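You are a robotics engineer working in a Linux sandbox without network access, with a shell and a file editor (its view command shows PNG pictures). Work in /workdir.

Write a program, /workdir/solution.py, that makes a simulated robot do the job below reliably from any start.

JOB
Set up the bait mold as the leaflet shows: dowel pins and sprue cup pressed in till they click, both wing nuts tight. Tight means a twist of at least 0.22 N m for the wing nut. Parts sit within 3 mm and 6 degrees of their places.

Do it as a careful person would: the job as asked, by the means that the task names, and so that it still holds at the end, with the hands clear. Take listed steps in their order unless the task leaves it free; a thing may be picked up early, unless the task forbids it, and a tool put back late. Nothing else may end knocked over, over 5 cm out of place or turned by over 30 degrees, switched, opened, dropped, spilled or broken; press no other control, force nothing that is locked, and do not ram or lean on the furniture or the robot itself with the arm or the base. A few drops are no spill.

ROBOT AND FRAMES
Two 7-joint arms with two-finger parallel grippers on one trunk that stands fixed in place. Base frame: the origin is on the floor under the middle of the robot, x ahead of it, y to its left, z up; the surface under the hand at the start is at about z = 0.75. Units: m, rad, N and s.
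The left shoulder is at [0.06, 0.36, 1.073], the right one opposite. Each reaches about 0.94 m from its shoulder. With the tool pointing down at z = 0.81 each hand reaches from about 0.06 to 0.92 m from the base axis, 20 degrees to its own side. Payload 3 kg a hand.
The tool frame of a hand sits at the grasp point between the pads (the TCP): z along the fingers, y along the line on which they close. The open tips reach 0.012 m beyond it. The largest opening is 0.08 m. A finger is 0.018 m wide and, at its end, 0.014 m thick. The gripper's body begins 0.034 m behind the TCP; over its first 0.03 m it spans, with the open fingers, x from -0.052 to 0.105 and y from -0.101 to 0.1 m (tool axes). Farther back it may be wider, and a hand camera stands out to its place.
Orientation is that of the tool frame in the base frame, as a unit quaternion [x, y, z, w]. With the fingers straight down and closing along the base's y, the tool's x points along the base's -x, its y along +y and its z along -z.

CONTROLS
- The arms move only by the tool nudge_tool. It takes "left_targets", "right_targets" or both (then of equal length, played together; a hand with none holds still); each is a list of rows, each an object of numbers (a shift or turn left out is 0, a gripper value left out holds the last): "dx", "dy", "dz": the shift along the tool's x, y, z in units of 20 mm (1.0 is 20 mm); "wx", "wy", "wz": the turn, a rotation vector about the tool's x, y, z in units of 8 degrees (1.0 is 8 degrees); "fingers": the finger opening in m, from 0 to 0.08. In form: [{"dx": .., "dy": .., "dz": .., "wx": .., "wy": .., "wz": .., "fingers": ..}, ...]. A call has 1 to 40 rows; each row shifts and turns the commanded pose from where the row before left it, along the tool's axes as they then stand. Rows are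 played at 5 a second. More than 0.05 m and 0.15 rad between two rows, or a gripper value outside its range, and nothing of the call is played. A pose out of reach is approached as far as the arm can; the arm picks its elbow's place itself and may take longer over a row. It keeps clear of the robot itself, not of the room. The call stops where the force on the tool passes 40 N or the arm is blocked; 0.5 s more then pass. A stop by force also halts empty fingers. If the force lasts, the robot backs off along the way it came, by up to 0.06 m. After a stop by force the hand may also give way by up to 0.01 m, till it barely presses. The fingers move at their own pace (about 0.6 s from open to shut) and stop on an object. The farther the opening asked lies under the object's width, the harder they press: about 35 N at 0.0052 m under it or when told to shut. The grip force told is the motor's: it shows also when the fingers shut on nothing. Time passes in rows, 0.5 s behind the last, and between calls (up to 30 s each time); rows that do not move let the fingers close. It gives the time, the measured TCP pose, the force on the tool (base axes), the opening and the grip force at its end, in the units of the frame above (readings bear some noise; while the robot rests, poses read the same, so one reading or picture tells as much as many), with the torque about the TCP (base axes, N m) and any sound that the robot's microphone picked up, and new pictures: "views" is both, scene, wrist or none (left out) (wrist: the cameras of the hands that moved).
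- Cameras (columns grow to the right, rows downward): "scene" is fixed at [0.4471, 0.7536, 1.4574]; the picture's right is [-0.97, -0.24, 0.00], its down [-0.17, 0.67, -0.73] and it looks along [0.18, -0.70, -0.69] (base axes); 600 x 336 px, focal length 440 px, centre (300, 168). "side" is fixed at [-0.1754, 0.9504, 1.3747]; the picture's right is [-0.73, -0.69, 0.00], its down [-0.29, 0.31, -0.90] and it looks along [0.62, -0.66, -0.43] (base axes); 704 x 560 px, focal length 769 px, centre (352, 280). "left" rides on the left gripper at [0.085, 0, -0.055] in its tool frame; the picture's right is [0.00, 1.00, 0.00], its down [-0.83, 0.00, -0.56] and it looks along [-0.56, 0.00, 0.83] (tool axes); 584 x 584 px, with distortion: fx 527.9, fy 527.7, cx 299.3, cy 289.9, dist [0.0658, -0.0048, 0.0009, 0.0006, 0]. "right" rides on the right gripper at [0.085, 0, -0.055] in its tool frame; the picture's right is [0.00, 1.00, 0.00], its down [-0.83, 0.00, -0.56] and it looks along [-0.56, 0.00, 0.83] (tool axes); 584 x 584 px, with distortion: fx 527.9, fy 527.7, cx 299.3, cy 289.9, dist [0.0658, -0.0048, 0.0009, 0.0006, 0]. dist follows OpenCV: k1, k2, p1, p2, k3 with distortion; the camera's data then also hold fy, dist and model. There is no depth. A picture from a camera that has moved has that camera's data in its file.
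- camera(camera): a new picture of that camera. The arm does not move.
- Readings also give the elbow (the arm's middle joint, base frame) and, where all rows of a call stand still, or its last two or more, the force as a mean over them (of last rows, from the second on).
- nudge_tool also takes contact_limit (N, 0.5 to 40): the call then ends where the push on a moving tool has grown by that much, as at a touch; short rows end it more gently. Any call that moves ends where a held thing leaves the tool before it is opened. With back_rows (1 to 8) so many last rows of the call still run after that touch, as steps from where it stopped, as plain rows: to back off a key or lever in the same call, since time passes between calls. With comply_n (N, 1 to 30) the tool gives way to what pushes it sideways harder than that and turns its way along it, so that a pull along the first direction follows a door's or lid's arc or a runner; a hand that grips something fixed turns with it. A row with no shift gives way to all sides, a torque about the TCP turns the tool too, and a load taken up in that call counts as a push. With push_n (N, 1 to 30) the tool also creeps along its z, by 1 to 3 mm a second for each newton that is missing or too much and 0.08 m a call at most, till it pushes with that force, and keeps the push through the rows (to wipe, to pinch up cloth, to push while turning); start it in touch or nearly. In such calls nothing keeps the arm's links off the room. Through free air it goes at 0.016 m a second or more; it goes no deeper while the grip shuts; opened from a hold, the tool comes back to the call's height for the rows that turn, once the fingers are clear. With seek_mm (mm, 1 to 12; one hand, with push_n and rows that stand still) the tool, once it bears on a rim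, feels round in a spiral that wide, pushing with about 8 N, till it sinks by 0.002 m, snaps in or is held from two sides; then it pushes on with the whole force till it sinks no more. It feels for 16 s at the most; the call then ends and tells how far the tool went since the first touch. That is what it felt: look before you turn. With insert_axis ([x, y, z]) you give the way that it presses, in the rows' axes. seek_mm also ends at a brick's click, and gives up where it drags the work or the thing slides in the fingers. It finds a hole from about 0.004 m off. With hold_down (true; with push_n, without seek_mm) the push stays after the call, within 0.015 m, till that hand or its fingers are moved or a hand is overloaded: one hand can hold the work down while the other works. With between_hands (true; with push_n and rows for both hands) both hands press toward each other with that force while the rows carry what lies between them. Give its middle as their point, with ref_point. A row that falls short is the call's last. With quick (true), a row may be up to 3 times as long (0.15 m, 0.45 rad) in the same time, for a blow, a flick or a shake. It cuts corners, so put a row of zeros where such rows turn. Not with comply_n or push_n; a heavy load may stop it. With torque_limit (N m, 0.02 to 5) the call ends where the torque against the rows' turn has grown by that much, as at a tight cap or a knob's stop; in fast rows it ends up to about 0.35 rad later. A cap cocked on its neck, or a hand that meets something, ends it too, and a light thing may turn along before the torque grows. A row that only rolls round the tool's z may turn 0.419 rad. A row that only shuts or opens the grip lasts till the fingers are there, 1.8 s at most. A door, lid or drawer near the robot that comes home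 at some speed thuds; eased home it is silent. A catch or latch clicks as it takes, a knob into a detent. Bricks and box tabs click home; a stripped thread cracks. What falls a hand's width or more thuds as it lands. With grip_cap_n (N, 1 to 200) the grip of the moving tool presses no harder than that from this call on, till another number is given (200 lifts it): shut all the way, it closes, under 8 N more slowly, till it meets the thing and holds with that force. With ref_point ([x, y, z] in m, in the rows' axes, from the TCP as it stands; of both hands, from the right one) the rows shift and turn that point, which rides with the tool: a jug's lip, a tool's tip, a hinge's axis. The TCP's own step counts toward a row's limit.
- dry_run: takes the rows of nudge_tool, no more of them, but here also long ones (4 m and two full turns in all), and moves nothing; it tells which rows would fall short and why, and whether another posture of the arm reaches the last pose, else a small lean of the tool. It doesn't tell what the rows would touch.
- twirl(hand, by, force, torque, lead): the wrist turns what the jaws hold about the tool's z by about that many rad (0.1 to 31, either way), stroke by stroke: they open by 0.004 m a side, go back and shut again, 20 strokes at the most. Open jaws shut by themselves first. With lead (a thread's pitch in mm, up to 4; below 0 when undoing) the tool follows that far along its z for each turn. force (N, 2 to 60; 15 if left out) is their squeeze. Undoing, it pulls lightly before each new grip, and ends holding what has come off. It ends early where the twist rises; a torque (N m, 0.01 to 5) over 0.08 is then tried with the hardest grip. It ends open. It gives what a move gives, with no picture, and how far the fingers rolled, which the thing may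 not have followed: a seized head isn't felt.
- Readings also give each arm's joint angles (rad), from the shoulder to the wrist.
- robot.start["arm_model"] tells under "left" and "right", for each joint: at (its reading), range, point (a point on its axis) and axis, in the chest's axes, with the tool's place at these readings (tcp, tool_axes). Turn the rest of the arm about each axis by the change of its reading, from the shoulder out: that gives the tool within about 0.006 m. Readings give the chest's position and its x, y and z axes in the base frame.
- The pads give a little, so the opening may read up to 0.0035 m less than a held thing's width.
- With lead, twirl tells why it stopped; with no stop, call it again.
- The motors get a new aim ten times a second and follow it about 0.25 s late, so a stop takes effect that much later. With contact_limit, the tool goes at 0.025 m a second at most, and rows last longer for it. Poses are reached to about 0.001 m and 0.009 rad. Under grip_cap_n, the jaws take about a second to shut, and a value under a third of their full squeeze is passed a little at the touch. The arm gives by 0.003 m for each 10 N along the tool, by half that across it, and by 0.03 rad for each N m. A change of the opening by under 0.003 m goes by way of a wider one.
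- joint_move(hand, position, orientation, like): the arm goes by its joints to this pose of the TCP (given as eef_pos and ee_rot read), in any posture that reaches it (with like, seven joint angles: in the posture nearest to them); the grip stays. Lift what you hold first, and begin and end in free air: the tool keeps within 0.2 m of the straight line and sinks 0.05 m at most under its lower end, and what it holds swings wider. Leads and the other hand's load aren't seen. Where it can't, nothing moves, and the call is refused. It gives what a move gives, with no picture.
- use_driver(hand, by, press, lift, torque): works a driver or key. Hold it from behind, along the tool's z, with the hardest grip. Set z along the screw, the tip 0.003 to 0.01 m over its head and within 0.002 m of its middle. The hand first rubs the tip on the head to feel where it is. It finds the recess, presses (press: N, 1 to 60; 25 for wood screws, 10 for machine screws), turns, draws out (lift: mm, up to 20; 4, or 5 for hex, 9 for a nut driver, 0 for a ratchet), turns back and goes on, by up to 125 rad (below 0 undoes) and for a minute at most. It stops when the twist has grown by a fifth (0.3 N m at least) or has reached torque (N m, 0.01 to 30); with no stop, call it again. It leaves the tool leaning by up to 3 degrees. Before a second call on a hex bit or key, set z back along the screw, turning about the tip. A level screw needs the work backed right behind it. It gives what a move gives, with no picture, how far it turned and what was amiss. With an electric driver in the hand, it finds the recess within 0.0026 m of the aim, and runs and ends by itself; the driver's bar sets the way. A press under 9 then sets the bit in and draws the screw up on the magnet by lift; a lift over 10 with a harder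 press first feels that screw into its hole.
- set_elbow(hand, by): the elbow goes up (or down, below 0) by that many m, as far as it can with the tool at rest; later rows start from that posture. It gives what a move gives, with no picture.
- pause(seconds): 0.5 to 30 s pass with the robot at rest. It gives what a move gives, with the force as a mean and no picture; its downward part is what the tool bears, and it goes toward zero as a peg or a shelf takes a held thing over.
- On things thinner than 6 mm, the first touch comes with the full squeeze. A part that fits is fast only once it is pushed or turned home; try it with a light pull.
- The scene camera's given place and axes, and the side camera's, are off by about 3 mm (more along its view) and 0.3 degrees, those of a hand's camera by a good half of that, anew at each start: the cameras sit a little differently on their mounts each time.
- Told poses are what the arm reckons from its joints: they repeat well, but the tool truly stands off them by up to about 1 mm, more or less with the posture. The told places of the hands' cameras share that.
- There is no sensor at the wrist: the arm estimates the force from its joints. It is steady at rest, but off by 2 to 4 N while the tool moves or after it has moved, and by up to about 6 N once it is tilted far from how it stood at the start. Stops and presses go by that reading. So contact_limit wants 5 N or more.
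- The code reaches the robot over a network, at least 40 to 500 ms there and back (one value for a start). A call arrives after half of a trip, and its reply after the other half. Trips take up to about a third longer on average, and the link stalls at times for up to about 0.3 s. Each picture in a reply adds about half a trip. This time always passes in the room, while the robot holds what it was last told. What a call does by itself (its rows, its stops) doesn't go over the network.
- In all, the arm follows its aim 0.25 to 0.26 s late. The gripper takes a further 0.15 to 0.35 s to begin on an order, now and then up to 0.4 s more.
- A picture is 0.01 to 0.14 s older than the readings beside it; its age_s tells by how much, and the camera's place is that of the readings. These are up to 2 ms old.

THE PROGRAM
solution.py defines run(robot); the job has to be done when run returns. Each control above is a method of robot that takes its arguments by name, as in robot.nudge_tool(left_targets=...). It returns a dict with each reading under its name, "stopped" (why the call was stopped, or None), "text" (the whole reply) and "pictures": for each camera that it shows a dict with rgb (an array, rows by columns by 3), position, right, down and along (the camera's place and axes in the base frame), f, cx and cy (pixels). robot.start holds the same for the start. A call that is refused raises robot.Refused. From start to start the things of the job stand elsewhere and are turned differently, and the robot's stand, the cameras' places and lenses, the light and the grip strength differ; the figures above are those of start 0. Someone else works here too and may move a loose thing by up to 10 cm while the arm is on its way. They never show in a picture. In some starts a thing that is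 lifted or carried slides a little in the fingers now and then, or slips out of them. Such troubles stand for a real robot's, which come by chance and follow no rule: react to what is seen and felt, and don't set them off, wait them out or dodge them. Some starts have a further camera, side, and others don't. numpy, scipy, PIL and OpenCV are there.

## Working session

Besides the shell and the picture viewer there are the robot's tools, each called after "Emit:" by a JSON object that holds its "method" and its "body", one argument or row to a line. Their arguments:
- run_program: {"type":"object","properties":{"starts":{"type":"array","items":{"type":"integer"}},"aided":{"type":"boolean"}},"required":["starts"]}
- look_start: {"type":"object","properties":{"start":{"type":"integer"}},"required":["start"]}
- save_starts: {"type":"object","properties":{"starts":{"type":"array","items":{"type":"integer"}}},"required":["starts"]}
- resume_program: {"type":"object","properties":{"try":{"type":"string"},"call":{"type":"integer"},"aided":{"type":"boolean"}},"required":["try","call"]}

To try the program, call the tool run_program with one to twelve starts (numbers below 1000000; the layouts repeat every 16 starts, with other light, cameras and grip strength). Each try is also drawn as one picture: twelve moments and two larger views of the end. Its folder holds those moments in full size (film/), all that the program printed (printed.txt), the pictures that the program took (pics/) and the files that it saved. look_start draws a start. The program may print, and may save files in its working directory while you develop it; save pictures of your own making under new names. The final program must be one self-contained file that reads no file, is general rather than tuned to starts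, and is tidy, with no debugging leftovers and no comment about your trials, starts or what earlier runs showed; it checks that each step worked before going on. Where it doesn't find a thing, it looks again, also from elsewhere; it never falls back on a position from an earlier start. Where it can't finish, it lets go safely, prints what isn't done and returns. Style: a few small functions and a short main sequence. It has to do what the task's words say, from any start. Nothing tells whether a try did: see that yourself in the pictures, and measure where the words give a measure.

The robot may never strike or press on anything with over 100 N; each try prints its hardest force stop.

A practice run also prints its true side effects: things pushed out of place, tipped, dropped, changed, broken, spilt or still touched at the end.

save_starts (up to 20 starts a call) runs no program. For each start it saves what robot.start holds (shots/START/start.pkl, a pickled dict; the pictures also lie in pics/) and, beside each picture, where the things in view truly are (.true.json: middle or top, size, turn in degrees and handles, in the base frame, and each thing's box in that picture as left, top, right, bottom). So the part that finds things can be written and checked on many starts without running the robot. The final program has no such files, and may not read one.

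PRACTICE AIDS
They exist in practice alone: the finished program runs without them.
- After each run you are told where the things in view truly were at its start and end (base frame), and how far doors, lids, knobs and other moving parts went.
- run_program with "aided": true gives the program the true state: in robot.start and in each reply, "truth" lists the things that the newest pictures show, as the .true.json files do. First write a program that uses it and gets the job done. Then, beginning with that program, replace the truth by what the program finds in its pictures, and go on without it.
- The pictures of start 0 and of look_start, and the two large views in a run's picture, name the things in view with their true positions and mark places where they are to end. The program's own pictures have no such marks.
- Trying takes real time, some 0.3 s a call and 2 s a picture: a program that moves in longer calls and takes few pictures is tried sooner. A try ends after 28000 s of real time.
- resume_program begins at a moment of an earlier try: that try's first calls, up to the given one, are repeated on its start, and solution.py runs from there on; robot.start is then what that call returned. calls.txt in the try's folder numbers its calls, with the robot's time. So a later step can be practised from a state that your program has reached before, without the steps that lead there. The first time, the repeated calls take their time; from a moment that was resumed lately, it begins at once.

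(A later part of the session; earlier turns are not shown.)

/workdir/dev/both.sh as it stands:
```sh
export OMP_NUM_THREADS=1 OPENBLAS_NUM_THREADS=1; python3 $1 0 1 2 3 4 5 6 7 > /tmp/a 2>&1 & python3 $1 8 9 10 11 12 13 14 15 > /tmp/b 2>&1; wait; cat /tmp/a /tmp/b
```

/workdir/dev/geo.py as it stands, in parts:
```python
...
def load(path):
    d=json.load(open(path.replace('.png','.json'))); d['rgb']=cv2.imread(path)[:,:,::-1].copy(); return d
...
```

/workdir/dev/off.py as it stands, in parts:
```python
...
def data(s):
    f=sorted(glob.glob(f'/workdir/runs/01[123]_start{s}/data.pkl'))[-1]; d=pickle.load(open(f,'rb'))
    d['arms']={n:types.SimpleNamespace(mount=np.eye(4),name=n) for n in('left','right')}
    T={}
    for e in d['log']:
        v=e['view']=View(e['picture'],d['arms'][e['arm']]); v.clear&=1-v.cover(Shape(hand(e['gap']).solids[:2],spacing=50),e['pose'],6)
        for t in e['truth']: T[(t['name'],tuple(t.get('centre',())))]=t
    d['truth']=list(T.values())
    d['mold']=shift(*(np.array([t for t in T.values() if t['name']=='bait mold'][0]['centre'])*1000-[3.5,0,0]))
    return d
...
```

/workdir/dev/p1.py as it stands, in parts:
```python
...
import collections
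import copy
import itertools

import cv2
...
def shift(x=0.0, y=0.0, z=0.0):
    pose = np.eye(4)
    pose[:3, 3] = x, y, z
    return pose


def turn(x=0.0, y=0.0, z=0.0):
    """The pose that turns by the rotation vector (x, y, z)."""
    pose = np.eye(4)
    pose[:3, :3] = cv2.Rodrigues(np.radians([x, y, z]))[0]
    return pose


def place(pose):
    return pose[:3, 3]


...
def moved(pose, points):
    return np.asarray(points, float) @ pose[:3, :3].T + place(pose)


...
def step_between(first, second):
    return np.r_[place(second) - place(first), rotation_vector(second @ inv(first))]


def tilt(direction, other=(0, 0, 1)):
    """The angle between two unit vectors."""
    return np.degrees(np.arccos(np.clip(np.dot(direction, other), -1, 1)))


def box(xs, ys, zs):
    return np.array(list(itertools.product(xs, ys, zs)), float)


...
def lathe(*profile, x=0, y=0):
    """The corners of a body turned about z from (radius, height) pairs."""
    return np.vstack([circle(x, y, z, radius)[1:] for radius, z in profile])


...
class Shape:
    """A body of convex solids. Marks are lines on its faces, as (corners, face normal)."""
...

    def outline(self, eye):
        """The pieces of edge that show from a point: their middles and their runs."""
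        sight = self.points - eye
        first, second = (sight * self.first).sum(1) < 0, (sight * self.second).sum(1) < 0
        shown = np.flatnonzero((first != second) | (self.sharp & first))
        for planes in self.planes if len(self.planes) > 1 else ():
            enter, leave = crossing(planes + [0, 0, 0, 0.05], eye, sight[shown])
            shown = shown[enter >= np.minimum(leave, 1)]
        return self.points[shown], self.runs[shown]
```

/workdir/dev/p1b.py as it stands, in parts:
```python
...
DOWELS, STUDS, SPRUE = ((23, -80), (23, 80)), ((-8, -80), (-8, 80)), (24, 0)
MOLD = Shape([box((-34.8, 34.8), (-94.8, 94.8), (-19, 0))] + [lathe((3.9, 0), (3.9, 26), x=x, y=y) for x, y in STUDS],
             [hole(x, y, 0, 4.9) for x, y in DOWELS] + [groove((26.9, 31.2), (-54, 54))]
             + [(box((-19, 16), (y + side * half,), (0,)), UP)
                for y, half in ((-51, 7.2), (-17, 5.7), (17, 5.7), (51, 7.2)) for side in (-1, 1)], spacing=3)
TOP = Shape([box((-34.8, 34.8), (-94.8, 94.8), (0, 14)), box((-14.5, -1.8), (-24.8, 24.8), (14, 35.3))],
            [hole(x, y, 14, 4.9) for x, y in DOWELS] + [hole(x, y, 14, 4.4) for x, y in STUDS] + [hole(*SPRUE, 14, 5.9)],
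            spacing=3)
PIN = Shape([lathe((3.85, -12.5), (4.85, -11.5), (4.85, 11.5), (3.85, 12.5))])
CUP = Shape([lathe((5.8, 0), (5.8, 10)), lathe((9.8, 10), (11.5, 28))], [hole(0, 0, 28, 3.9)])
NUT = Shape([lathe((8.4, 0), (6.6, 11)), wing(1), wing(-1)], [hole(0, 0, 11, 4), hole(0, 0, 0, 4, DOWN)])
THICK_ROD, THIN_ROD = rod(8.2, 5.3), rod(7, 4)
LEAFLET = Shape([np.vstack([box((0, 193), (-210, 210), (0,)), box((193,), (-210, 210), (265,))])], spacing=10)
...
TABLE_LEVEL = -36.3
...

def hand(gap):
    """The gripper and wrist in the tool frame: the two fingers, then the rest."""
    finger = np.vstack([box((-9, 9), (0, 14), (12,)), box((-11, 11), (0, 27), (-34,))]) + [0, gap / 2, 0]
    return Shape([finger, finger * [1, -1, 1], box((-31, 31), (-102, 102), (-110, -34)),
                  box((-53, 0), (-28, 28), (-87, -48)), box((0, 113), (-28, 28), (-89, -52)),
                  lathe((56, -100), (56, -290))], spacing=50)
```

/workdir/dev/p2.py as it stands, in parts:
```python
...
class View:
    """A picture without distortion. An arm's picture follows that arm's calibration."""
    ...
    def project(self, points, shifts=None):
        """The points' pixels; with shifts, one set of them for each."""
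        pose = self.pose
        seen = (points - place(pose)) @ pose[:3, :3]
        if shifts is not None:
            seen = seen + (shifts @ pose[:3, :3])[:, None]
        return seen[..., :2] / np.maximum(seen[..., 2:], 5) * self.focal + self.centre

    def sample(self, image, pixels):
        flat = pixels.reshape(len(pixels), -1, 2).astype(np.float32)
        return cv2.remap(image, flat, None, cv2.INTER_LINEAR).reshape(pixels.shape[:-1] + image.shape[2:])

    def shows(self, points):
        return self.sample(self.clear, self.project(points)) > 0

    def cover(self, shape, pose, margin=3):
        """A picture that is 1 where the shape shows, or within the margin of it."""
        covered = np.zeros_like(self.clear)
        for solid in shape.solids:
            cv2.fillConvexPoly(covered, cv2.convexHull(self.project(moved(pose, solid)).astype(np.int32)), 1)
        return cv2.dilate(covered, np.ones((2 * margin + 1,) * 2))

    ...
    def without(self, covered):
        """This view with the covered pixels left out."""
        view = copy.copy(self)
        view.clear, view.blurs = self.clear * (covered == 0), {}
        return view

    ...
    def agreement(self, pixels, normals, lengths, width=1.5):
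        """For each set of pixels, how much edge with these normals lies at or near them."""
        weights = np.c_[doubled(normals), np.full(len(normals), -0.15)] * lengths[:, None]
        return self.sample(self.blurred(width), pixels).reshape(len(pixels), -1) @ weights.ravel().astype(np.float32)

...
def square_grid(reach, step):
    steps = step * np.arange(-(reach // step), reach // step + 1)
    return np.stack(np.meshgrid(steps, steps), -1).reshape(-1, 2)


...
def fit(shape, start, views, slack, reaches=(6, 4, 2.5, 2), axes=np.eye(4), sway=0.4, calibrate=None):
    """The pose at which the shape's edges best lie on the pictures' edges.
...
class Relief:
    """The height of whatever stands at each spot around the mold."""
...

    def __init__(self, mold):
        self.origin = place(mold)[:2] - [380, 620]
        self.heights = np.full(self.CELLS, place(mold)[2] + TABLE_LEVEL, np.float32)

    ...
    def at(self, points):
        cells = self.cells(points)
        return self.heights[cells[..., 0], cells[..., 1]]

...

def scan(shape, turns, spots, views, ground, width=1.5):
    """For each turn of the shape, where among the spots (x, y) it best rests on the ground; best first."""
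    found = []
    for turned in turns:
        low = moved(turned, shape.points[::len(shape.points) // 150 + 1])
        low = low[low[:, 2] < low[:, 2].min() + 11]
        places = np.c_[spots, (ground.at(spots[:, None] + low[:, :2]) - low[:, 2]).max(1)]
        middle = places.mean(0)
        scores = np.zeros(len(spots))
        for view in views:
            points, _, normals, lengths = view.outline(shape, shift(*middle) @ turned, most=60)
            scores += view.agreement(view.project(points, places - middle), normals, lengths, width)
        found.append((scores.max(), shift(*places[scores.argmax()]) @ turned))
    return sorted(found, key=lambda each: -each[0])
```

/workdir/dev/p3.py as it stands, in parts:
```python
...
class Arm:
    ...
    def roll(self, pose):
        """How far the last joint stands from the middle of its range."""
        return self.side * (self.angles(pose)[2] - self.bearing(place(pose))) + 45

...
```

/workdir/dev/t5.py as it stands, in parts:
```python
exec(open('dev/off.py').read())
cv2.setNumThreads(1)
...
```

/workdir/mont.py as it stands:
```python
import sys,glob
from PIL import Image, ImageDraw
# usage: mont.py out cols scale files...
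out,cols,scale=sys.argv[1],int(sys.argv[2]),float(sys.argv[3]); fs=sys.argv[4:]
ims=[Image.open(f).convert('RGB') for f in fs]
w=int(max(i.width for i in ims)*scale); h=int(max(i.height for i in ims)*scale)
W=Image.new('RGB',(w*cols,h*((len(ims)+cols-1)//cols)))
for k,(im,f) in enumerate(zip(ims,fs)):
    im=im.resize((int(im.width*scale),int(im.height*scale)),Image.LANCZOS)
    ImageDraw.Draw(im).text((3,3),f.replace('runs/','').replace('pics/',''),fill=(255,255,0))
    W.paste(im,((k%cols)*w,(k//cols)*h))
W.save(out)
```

```bash
cd /workdir; cat dev/base1.py | head -60; cat dev/e3.py dev/e6.py dev/e7.py; python3 - <<'EOF'
import pickle
d=pickle.load(open('shots/3/start.pkl','rb')); print([k for k in d]); print({k:[x for x in v] for k,v in d['pictures'].items()})
EOF
grep -h -i -m3 "heard" runs/00[3-9]*/calls.txt runs/00[3-9]*/printed.txt | cut -c1-300 | head -8
```

```text
exec(open('dev/base0.py').read()) if False else None
def brief(r,h,tag=''):
    g=lambda k:r.get(h+'_'+k)
    extra=[l for l in r['text'].split('\n') if not l.startswith(('left','right','chest','clock','pictures'))]
    print(tag,'t',r['clock'],'p',g('eef_pos'),'F',g('force'),'T',g('torque'),'gap',g('finger_gap'),g('finger_force'),'q7',g('joint angles')[6],' | '.join(extra)[:400])
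def truth(robot,name):
    r=robot.camera(camera='side')
    print('TRUTH',name,[(t['centre'],t['yaw'],t['tilt'],t['foot_top_z']) for t in r['truth'] if name in t['name']])
class Arm2(Arm):
    def __init__(s,*a):
        super().__init__(*a); s.cp,s.cR=s.p,s.R
    def play(s,rows,**k):
        s.r=s.robot.nudge_tool(**{s.name+'_targets':rows},**k); return s.r
    def go(s,p,R=None,fingers=None,step=0.04,**k):
        p=np.array(p,float); R=s.cR if R is None else R
        rows=s.rows(p,R,step,p0=s.cp,R0=s.cR)
        if fingers is not None: rows[0]['fingers']=fingers
        while len(rows)>40: s.play(rows[:40]); rows=rows[40:]
        s.play(rows,**k); s.cp,s.cR=p,R
        if s.r['stopped']: print('STOP',s.r['stopped'][:100]); s.cp=s.p
        elif np.linalg.norm(s.p-p)>0.003: print('short',np.round(s.p-p,4)); s.cp=s.p
        return s.r
    def fine(s,p,R):
        s.go(p,R)
        for i in range(6):
            e=p-s.p; w=Rot.from_matrix(R@s.R.T).as_rotvec()
            if np.linalg.norm(e[:2])<4e-4 and np.linalg.norm(w)<0.005: break
            s.go(s.cp+e*.6,Rot.from_rotvec(w*.6).as_matrix()@s.cR)
        print('fine',i,np.round((s.p-p)*1e3,1),np.round(np.degrees(w),2))
    def b(s,tag=''): brief(s.r,s.name,tag)
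    def up(s,h,**k):
        s.cp=s.p; t=s.p+[0,0,h]; s.go(t,**k)
        if np.linalg.norm(s.p-t)>0.003: s.go(t)
    def down(s,d,lim=6,step=0.002):
        s.go(s.cp-[0,0,d],step=step,contact_limit=lim); s.b('down')
    def push(s,n,rows=8,**k):
        s.play([{}]*rows,push_n=n,**k); s.cp=s.p; s.b(f'push{n}')
    def grip(s,w,**k):
        s.play([{'fingers':w}],**k); s.b('grip')
    def pick(s,p,R,op):
        s.go([p[0],p[1],0.87],R,fingers=op); s.fine(p+[0,0,0.03],R); s.go(s.cp-[0,0,0.03],step=.01); s.grip(0); s.go([s.cp[0],s.cp[1],0.87])
def brief(r,h):
    keep=[l for l in r['text'].split('\n') if not l.startswith(('left_' if h=='right' else 'right_','chest',h+'_joint',h+'_elbow','pictures'))]
    print('   ',' | '.join(keep))
def truth(robot,name):
    r=robot.camera(camera='side')
    print([(t['centre'],t['yaw'],t['tilt'],t['foot_top_z']) for t in r['truth'] if name in t['name']])
def fine(A,p,R,n=3):
    for i in range(n):
        A.go(p,R)
        if np.linalg.norm(A.p-p)<3e-4 and np.linalg.norm(Rot.from_matrix(A.R@R.T).as_rotvec())<0.004: break
def run(robot):
    print(type(robot.start['truth']), str(robot.start['truth'])[:300])
    L, A = Arm(robot, 'left'), Arm(robot, 'right')
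    L.go([0.4,0.45,1.1], tool())
    m=np.array([0.587,0,0.786])
    pin=np.array([0.589,-0.325,0.75]); R=tool(90)
    A.go(pin+[0,0,0.08],R,fingers=0.03)
    fine(A,pin+[0,0,0.04],R,5)
    A.play([{}]*3); print(A.p)
    A.play([{}]*3); print(A.p)
    A.go(pin+[0,0,0.027],R)
    brief(A.play([{'fingers':0}],views='wrist'),'right')
    A.go(pin+[0,0,0.1],R,views='wrist')
    hole=m+[0.023,-0.08,0]
    A.go(hole+[0,0,0.07],R)
    fine(A,hole+[0,0,0.031],R)
    robot.camera(camera='right'); truth(robot,'pin')
    brief(A.play([{'dz':.1}]*12,contact_limit=6),'right')
    truth(robot,'pin')
    brief(A.play([{}]*10,push_n=10),'right')
    brief(A.play([{}]*10,push_n=20),'right')
    brief(A.play([{}]*10,push_n=30),'right')
    truth(robot,'pin')
    brief(A.play([{'fingers':0.02}]),'right')
    A.go(A.p+[0,0,0.03],R,fingers=0.02,views='wrist')
    brief(A.play([{'fingers':0.0}]),'right')
    brief(A.play([{'dz':.2}]*12,contact_limit=6),'right')
    brief(A.play([{}]*10,push_n=10),'right')
    brief(A.play([{}]*10,push_n=20),'right')
    brief(A.play([{}]*10,push_n=30),'right')
    A.go(A.p+[0,0,0.05],R,views='wrist')
    truth(robot,'pin')
def run(robot):
    L, A = Arm2(robot, 'left'), Arm2(robot, 'right')
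    m=np.array([0.5875,0,0.786])
    R=tool(130); t=m+[-.008,.08,0.014+0.015]
    A.go([t[0],t[1],.87],R,fingers=0.03); A.fine(t,R); A.grip(0)
    def nut():
        r=robot.camera(camera='side'); return [(t['yaw'],t['foot_top_z'][0]) for t in r['truth'] if 'nut' in t['name'] and t['centre'][1]>0]
    yaw=lambda:float(np.round(np.degrees(np.arctan2(-A.R[1,0],-A.R[0,0])),1))
    A.play([{'wz':-1}]*8); print(yaw(),nut())
    for k in range(16):
        T=[]
        for i in range(4):
            A.play([{'wz':0.375},{}]); T.append(A.r['right_torque'][2])
            if 'heard' in A.r['text']: print(A.r['text'].split('heard')[1][:30])
        print(yaw(),T,round(np.mean(T),2),A.gap,nut())
    A.grip(0.06); A.cp,A.cR=A.p,A.R; A.up(0.05,views='wrist')
def run(robot):
    L, A = Arm2(robot, 'left'), Arm2(robot, 'right')
    for p,R in (([0.6,-0.2,0.9],tool(30)),([0.95,0,0.8],tool()),([0.6,-0.2,0.9],tool(-150))):
        r=robot.dry_run(right_targets=A.rows(np.array(p),R)); print({k:v for k,v in r.items() if not k.startswith(('left','right_','chest'))})
    L.go([0.3,0.5,1.1], tool())
    t=[0.85,-0.056,0.756]
    A.look(t,0.2,tool(0,5)); A.look(t,0.2,tool(50,15)); A.look(t,0.2,tool(-20,20))
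    A.go([0.3,-0.5,1.1], tool())
    t=[0.842,0.125,0.755]
    L.look(t,0.2,tool(0,0)); L.look(t,0.2,tool(-50,15))
    L.go([0.3,0.5,1.1], tool(),views='both')
    L.go([0.3,0.5,1.1], tool(90,40),views='wrist')
    A.go([0.3,-0.5,1.1], tool(-90,40),views='wrist')
['stopped', 'text', 'clock', 'left_eef_pos', 'left_ee_rot', 'left_force', 'left_torque', 'left_finger_gap', 'left_finger_force', 'left_joint angles', 'left_elbow', 'right_eef_pos', 'right_ee_rot', 'right_force', 'right_torque', 'right_finger_gap', 'right_finger_force', 'right_joint angles', 'right_elbow', 'chest position', 'chest axes', 'pictures', 'arm_model']
{'scene': ['position', 'right', 'down', 'along', 'f', 'cx', 'cy', 'age_s', 'rgb'], 'right': ['position', 'right', 'down', 'along', 'f', 'cx', 'cy', 'fy', 'dist', 'model', 'age_s', 'rgb'], 'left': ['position', 'right', 'down', 'along', 'f', 'cx', 'cy', 'fy', 'dist', 'model', 'age_s', 'rgb'], 'side': ['position', 'right', 'down', 'along', 'f', 'cx', 'cy', 'age_s', 'rgb']}
    clock: 27.9 | right_eef_pos: [0.6105, -0.0797, 0.8001] | right_ee_rot: [-0.706, 0.708, -0.003, 0.004] | right_force: [-2.7, -1.7, 10.2] | right_mean force: [-1.71, -1.43, 8.0] | right_torque: [-0.06, -0.15, 0.06] | right_finger_gap: 0.0085 | right_finger_force: 44.8 | right joints allow a turn a
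push12 t 27.1 p [0.6107, -0.08, 0.8006] F [-4.2, -2.5, 12.1] T [0.18, -0.16, 0.06] gap 0.0085 45.2 q7 -1.037 heard: snap
push12 t 55.4 p [0.6109, 0.0805, 0.8009] F [-5.5, -4.8, 11.5] T [0.27, 0.01, 0.25] gap 0.0087 45.2 q7 -0.813 heard: snap
down t 444.9 p [0.612, 0.0004, 0.8172] F [0.9, 2.1, -4.7] T [0.14, -0.21, 0.14] gap 0.0217 45.0 q7 0.623 heard: snap | stopped in row 8 (right hand): the force on the tool changed by as much as was asked; the commanded pose now lies on the row's line, as far along as the tool got
```

```bash
cd /workdir; python3 mont.py v/a.png 4 0.7 $(for i in 0 1 2 3 4 5 6 7 8 9 10 11 12 13 14 15; do ls shots/$i/pics/*scene.png; done); ls v/a.png
```

```text
v/a.png
```

View /workdir/v/a.png

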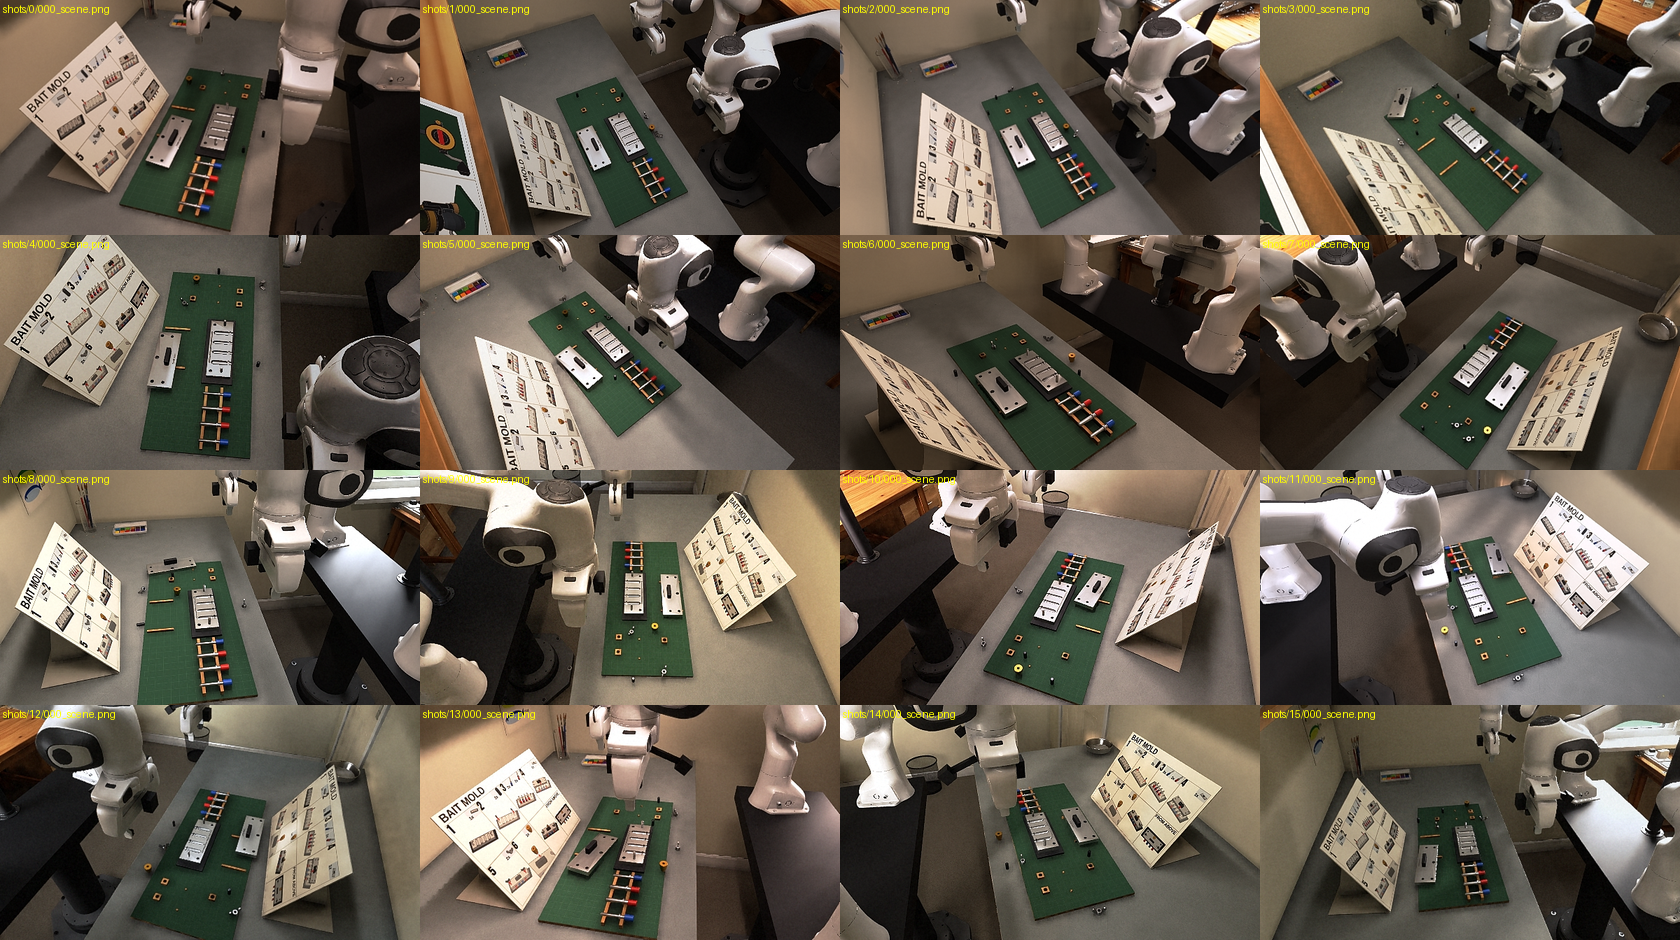

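```bash
cd /workdir; python3 - <<'EOF'
import re
def sub(f,a,b):
    s=open(f).read(); assert s.count(a)==1,(f,a,s.count(a)); open(f,'w').write(s.replace(a,b))
sub('dev/p1.py','    return pose[:3, 3]\n','    return pose[..., :3, 3]\n')
sub('dev/p1.py','''def tilt(direction, other=(0, 0, 1)):
    """The angle between two unit vectors."""
    return np.degrees(np.arccos(np.clip(np.dot(direction, other), -1, 1)))''','''def tilt(direction):
    """The angle between a unit vector and the vertical."""
    return np.degrees(np.arccos(np.clip(direction[..., 2], -1, 1)))''')
sub('dev/p1.py','import copy\n','import copy\nimport functools\n')
sub('dev/p1.py','''    def outline(self, eye):''','''    def skin(self, spacing):
        """Points all over the surface."""
        points = []
        for solid in self.solids:
            for corners in solid[ConvexHull(solid).simplices]:
                sides = norm(np.roll(corners, 1, 0) - np.roll(corners, 2, 0), axis=1)
                a, b, c = corners[np.argsort(-sides)]
                for share in np.linspace(0, 1, int(norm(a - c) / spacing) + 2):
                    ends = np.array([a, b]) * (1 - share) + c * share
                    points.append(np.linspace(*ends, int(norm(ends[1] - ends[0]) / spacing) + 2))
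        return np.unique(np.vstack(points).round(1), axis=0)

    def outline(self, eye):''')
s=open('dev/p1b.py').read(); s=s[:s.index('def hand(gap)')]+'''def fingers(closed, opened):
    """The room that the fingers take up between two openings, in the tool frame."""
    finger = np.vstack([box((-9, 9), (closed / 2, opened / 2 + 14), (12,)),
                        box((-11, 11), (closed / 2, opened / 2 + 27), (-34,))])
    return Shape([finger, finger * [1, -1, 1]], spacing=50)


# The gripper's body, its camera and the wrist, with some room to spare.
WRIST = Shape([box((-34, 34), (-107, 107), (-110, -30)), box((-56, 0), (-33, 33), (-90, -45)),
               box((0, 117), (-33, 33), (-92, -48)), lathe((62, -96), (62, -290))], spacing=50)


@functools.cache
def hand_points(closed, opened):
    return np.vstack([fingers(closed, opened).skin(3.5), WRIST.skin(13)])


'''; open('dev/p1b.py','w').write(s)
sub('dev/p2.py','''    def sample(self, image, pixels):''','''    def zoom(self, point):
        """Pixels for each mm at a point."""
        return self.focal[0] / norm(point - place(self.pose))

    def sample(self, image, pixels):''')
sub('dev/p2.py','''def scan(shape, turns, spots, views, ground, width=1.5):''','''def scan(shape, turns, spots, views, ground, blur):''')
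sub('dev/p2.py','''            scores += view.agreement(''','''            width = 1.25 ** round(np.log(np.clip(blur * view.zoom(middle), 1.2, 12)) / np.log(1.25))
            scores += view.agreement(''')
sub('dev/off.py',"Shape(hand(e['gap']).solids[:2],spacing=50)","fingers(e['gap'],e['gap'])")
EOF
cat > dev/p2b.py <<'EOF'
# ---------------------------------------------------------------- the parts and their seats

def headings(step, span, *rests):
    return [turn(z=heading) @ rest for rest in rests or [np.eye(4)] for heading in range(0, span, step)]


# pose: the tool's, in the part's frame; gap: between the fingers; cost: how much less it is liked
Grip = collections.namedtuple("Grip", "pose gap cost")


def grips(point, spins, gap, depth, cost=0, corners=False):
    """Ways to pinch a part at a point: with the pads' middle, that far beyond the TCP, or with their corners."""
    pads = [(0, depth, 0)] + [(x, 8.8, 6) for x in (-5.8, 5.8) if corners]
    return [Grip(shift(*point) @ turn(z=spin) @ turn(y=pitch) @ shift(-x, 0, -z), gap, cost + extra)
            for spin in spins for pitch in range(0, 360, 5) for x, z, extra in pads]


class Kind:
    """A sort of part: how it can lie, be searched for, be held, and be turned in its seat."""

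    def __init__(self, name, shape, rests, holds, spins, step=2.5, slack=(4, 4, 0.3, 0.7, 0.7, 10), colour=None):
        self.name, self.shape, self.rests, self.holds, self.spins = name, shape, rests, holds, spins
        self.step, self.slack, self.colour = step, slack, colour
        self.skin = shape.skin(2 * step)


ALL_ROUND = range(0, 360, 15)
END_OVER_END = [np.eye(4), turn(x=180)]
LYING_NUT = [turn(x=98) @ turn(z=11), turn(x=98) @ turn(z=-11), turn(x=116)]
DOWEL_PIN = Kind("dowel pin", PIN, [np.eye(4)] + headings(15, 180, turn(x=90)),
                 [grip for z in (8, -8) for grip in grips((0, 0, z), ALL_ROUND, 8.5, 7.5, corners=True)],
                 headings(15, 360, *END_OVER_END))
WING_NUT = Kind("wing nut", NUT, headings(15, 180) + headings(20, 360, *LYING_NUT),
                grips((0, 0, 7), (0, 180), 14.3, 8) + grips((0, 0, 14.5), (90, 270), 38, 2.5, 2, corners=True),
                headings(15, 360))
SPRUE_CUP = Kind("sprue cup", CUP, END_OVER_END + headings(20, 360, turn(x=85)),
                 grips((0, 0, 22), ALL_ROUND, 21.7, 5, corners=True), headings(15, 360))
RED_ROD, BLUE_ROD = (Kind(name, shape, headings(5, 360), grips((0, 0, 0), (0, 180), 13.6, 6), [np.eye(4)],
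                          slack=(4, 4, 0.7, 1, 1, 5), colour=colour)
                     for name, shape, colour in (("thick core rod", THICK_ROD, 0), ("thin core rod", THIN_ROD, 2)))
MOLD_TOP = Kind("mold top", TOP, headings(6, 360),
                grips((-8, 0, 26), (90, 270), 13.9, 3) + grips((-8, 0, 26), (0, 180), 49.5, 3, 6), [np.eye(4)],
                step=6, slack=(6, 6, 3, 4, 4, 5))

Part = collections.namedtuple("Part", "kind pose")

# spot: of the part's origin in the mold's frame, once it is home
# loose: how much higher it is let go; entry: how much higher than that it begins to go in
Seat = collections.namedtuple("Seat", "name kind spot loose entry")
SEATS = [Seat("right dowel pin", DOWEL_PIN, (*DOWELS[0], -0.5), 5, 8),
         Seat("left dowel pin", DOWEL_PIN, (*DOWELS[1], -0.5), 5, 8),
         Seat("right thin core rod", BLUE_ROD, (-49.3, -17, 0), 0, 7),
         Seat("left thin core rod", BLUE_ROD, (-49.3, 17, 0), 0, 7),
         Seat("right thick core rod", RED_ROD, (-49.3, -51, 0), 0, 8),
         Seat("left thick core rod", RED_ROD, (-49.3, 51, 0), 0, 8),
         Seat("mold top", MOLD_TOP, (0, 0, 0), 0, 26),
         Seat("right wing nut", WING_NUT, (*STUDS[0], 14), 7.5, 4.5),
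         Seat("left wing nut", WING_NUT, (*STUDS[1], 14), 7.5, 4.5),
         Seat("sprue cup", SPRUE_CUP, (*SPRUE, 4), 3, 7)]


# ---------------------------------------------------------------- finding things

def tint(rgb, channel):
    """How much one colour channel stands out from the other two."""
    rest = np.delete(rgb, channel, -1).max(-1)
    return (rgb[..., channel] - rest) / (rgb[..., channel] + rest + 30)


def best(matches):
    return max(matches, key=lambda match: match.merit)


def board_in(views):
    """Roughly where the green work board lies, as the pose of the mold on it."""
    spots = np.moveaxis(np.mgrid[250:1150:5, -750:750:5, 760:761], 0, -1)[:, :, 0]
    green = sum(tint(view.sample(view.rgb, view.project(spots)), 1) > 0.06 for view in views) > 0
    crowd = cv2.GaussianBlur(cv2.blur(green * 1.0, (124, 58), borderType=cv2.BORDER_CONSTANT), (0, 0), 4)
    return shift(*spots[np.unravel_index(crowd.argmax(), crowd.shape)] + [-45, 0, 26.3])


def mold_in(views, near, shape=MOLD):
    """The best match of the mold, or of its top on it, within a hand's length of a pose."""
    ground = Relief(near, shape.corners[:, 2].min())
    found = [scan(shape, headings(4, 180), place(near)[:2] + tile + square_grid(40, 5), views, ground, 3.5)[0]
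             for tile in square_grid(80, 80)]
    return best(fit(shape, pose @ flip, views, (10, 10, 3, 0.5, 0.5, 4), (12, 6, 4, 2.5))
                for _, pose in sorted(found, key=lambda each: -each[0])[:4] for flip in headings(180, 360))


def leaflet_in(views, board):
    """The best match of the leaflet that stands behind the work board."""
    turns = [turn(z=heading) for heading in range(-30, 31, 3)]
    found = [scan(LEAFLET, turns, moved(board, (x, y, 0))[:2] + square_grid(40, 8), views, Relief(board), 5)[0]
             for x in (240, 320) for y in range(-240, 241, 80)]
    return fit(LEAFLET, max(found, key=lambda each: each[0])[1], views, (20, 20, 1, 0.2, 0.2, 5), (12, 8, 5, 3), sway=1)


def clues(colour, views, ground):
    """The spots where the pictures show a colour, or edges that run in several directions."""
    spots = np.moveaxis(np.indices(ground.CELLS), 0, -1) * ground.CELL + ground.origin
    points = np.dstack([spots, ground.heights + (13 if colour is None else 7)])
    total, seen = np.zeros((2, *ground.CELLS))
    for view in views:
        if colour is None:
            strength = norm(view.edges, axis=2, keepdims=True)
            signs = np.dstack([strength, view.edges]) * strength ** 2
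        else:
            signs = np.dstack([tint(view.rgb, colour) > 0.28, 0 * view.edges]).astype(np.float32)
        signs = view.sample(cv2.GaussianBlur(signs * view.clear[..., None], (0, 0), 1.5), view.project(points))
        signs = cv2.GaussianBlur(signs, (0, 0), 3)
        total += signs[..., 0] - norm(signs[..., 1:], axis=2)
        seen += cv2.GaussianBlur(view.shows(points) * 1.0, (0, 0), 3)
    mean = total / (seen + 0.5)
    peaks = (mean == cv2.dilate(mean, np.ones((9, 9)))) & (mean > 0.012)
    return spots[peaks][np.argsort(-mean[peaks])[:36]]


def views_of(spot, views, ground):
    around = np.insert(spot + square_grid(15, 5), 2, ground.at(spot) + 9, 1)
    return [view for view in views if view.shows(around).mean() > 0.2]


def refine(kind, pose, views, slack=None):
    reach = 1.6 * kind.step * max(view.zoom(place(pose)) for view in views)
    return fit(kind.shape, pose, views, slack or kind.slack, (reach, 5, 4, 3, 2, 2), sway=0.5)


def examine(kind, spot, views, ground):
    """The best match of a kind of part that rests near a spot."""
    found = scan(kind.shape, kind.rests, spot + square_grid(7 * kind.step, kind.step), views, ground, 0.4 * kind.step)
    return best(refine(kind, pose, views) for _, pose in found[:3])


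def second_thoughts(kind, match, views, ground):
    """The match, or a better one in which the part points the other way or leans on something."""
    if kind is MOLD_TOP:
        return best([match, refine(kind, match.pose @ turn(z=180), views)])
    spot = place(match.pose)
    if np.ptp(ground.at(moved(match.pose, kind.skin)[:, None, :2] + square_grid(4, 4))) < 2:
        return match
    turned = shift(*-spot) @ match.pose
    leans = [turn(*lean) @ turn(z=heading) @ turned for lean in square_grid(24, 12) for heading in (-12, 0, 12)]
    found = scan(kind.shape, leans, spot[:2] + square_grid(7.5, 1.5), views, ground, 1)
    leaning = best(refine(kind, pose, views, (4, 4, 1, 3, 3, 10)) for _, pose in found[:5])
    return leaning if leaning.merit > 1.15 * match.merit + 15 else match


def search(wanted, views, ground):
    """Finds as many as it can of the wanted kinds of part (a Counter); gives (kind, match) pairs."""
    found = []
    for kinds in ((RED_ROD,), (BLUE_ROD,), (MOLD_TOP,), (WING_NUT, SPRUE_CUP, DOWEL_PIN)):
        if not any(wanted[kind] for kind in kinds):
            continue
        spots = [(spot, views_of(spot, views, ground)) for spot in clues(kinds[0].colour, views, ground)]
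        guesses = [(kind, examine(kind, spot, near, ground)) for spot, near in spots if near for kind in kinds]
        for kind, guess in sorted(guesses, key=lambda each: -each[1].merit):
            near = views_of(place(guess.pose)[:2], views, ground)
            if guess.merit < 10 or not near or sum(kind is other for other, _ in found) >= wanted[kind]:
                continue
            if refine(kind, guess.pose, near).merit > 0.5 * guess.merit:
                match = second_thoughts(kind, guess, near, ground)
                found.append((kind, match))
                views = [view.without(view.cover(kind.shape, match.pose, int(kind.step) + 1)) for view in views]
    return found


EOF
python3 - <<'EOF'
def sub(f,a,b):
    s=open(f).read(); assert s.count(a)==1,(f,a,s.count(a)); open(f,'w').write(s.replace(a,b))
sub('/workdir/dev/p2.py','''    def __init__(self, mold):
        self.origin = place(mold)[:2] - [380, 620]
        self.heights = np.full(self.CELLS, place(mold)[2] + TABLE_LEVEL, np.float32)''','''    def __init__(self, mold, level=TABLE_LEVEL):
        self.origin = place(mold)[:2] - [380, 620]
        self.heights = np.full(self.CELLS, place(mold)[2] + level, np.float32)''')
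EOF
cat > dev/t6.py <<'EOF'
exec(open('dev/off.py').read())
cv2.setNumThreads(1)
for s in map(int,sys.argv[1:]):
    d=data(s); t=time.time()
    b=board_in([View(d['start']['pictures'][n]) for n in ('scene','side') if n in d['start']['pictures']]); b1=board_in([View(d['start']['pictures']['scene'])])
    out=''
    for n in('right','left'):
        r=mold_in(views(d,'find',n),shift(*np.random.uniform(-90,90,2))@d['mold']); out+=' %s %.0f %.2f'%(np.round(step_between(d['mold'],r.pose),1),r.merit,r.share)
    print(s,np.round(place(b)-place(d['mold'])),np.round(place(b1)-place(d['mold'])),out,'%.0fs'%(time.time()-t),flush=True)
EOF
time bash dev/both.sh dev/t6.py
```

```text
0 [-2.  0.  0.] [-2. -5.  0.]  [ 1.5 -0.2 -0.1 -0.1 -0.1  0. ] 1238 0.77 [-0.6  2.1 -4.2  0.2 -0.2  0. ] 1239 0.78 1s
1 [-2.  0.  0.] [2. 0. 0.]  [-2.5 -0.8  1.7  0.  -0.4 -0.1] 1123 0.71 [-0.9 -1.3 -1.6 -0.  -0.3  0.1] 1164 0.73 1s
2 [-2. -5.  0.] [-2.  0.  0.]  [-0.6 -2.2 -1.3 -0.1 -0.2  0. ] 1133 0.72 [-0.4 -1.5 -0.4  0.  -0.4 -0. ] 1144 0.72 1s
3 [ 8. 10.  0.] [ 8. 15.  0.]  [ 2.  -0.  -0.5  0.1 -0.2  0. ] 1041 0.68 [ 2.1  0.6 -3.2  0.1 -0.1  0. ] 1076 0.70 1s
4 [-2.  5.  0.] [-2. 10.  0.]  [ 0.7  0.1  0.3  0.1 -0.2  0. ] 1128 0.71 [ 3.  -1.7 -0.9 -0.2 -0.2  0.3] 1138 0.72 1s
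5 [ 2. -5.  0.] [-2.  5.  0.]  [ 0.  -2.6  0.  -0.1 -0.2  0. ] 1100 0.70 [ 0.3  2.5  1.4  0.1 -0.3  0.2] 1193 0.74 1s
6 [-2.  0.  0.] [ 2. -5.  0.]  [-0.4  2.6 -4.6  0.1 -0.1 -0. ] 1118 0.72 [ 2.8 -0.4 -1.4  0.1 -0.4  0. ] 1067 0.69 1s
7 [2. 0. 0.] [2. 0. 0.]  [ 1.6 -0.8 -2.  -0.2 -0.5 -0.2] 1118 0.71 [-0.8 -2.1  2.7  0.  -0.7 -0.1] 1148 0.72 1s
8 [-2. 15.  0.] [-2. 15.  0.]  [ 0.6  2.8 -4.3 -0.  -0.4  0.1] 1210 0.76 [ 0.5  1.2 -0.3  0.  -0.3  0.2] 1176 0.74 1s
9 [-2.  0.  0.] [-2.  0.  0.]  [-1.1 -0.6  0.4 -0.  -0.1 -0.1] 1171 0.73 [ 0.9  4.2 -3.4  0.2  0.4  0.2] 1208 0.76 1s
10 [2. 0. 0.] [8. 0. 0.]  [ 1.5  0.8 -1.5 -0.  -0.5  0.2] 1183 0.74 [ 1.3  0.4 -1.   0.2 -0.4 -0.1] 1201 0.75 1s
11 [-2.  0.  0.] [  8. -10.   0.]  [ 1.8  0.5  1.8  0.1 -0.3  0.1] 1230 0.76 [-0.1 -3.4 -2.7 -0.2 -0.1 -0.2] 1199 0.75 1s
12 [ 2. -5.  0.] [ -2. -10.   0.]  [-1.3 -0.6  1.2  0.1 -0.5 -0. ] 1165 0.73 [ 0.2 -5.1  2.8 -0.3 -0.6  0.2] 1024 0.66 1s
13 [2. 5. 0.] [-2. 15.  0.]  [-2.7  1.6  1.7 -0.2 -0.1  0.2] 1239 0.76 [ 1.2 -0.2 -4.8 -0.2 -0.2 -0. ] 1151 0.73 1s
14 [ 2. 10.  0.] [2. 5. 0.]  [ 0.5  2.7  0.7 -0.1 -0.2 -0. ] 1077 0.69 [-0.2  0.7  0.6 -0.  -0.4 -0. ] 1072 0.69 1s
15 [ -2. -10.   0.] [-8.  0.  0.]  [-0.6 -2.   1.4 -0.3 -0.9  0.1] 1066 0.68 [-2.6 -1.2  1.7 -0.1 -0.7 -0. ] 1074 0.68 1s
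real	0m21.647s
user	0m41.203s
sys	0m1.481s
```

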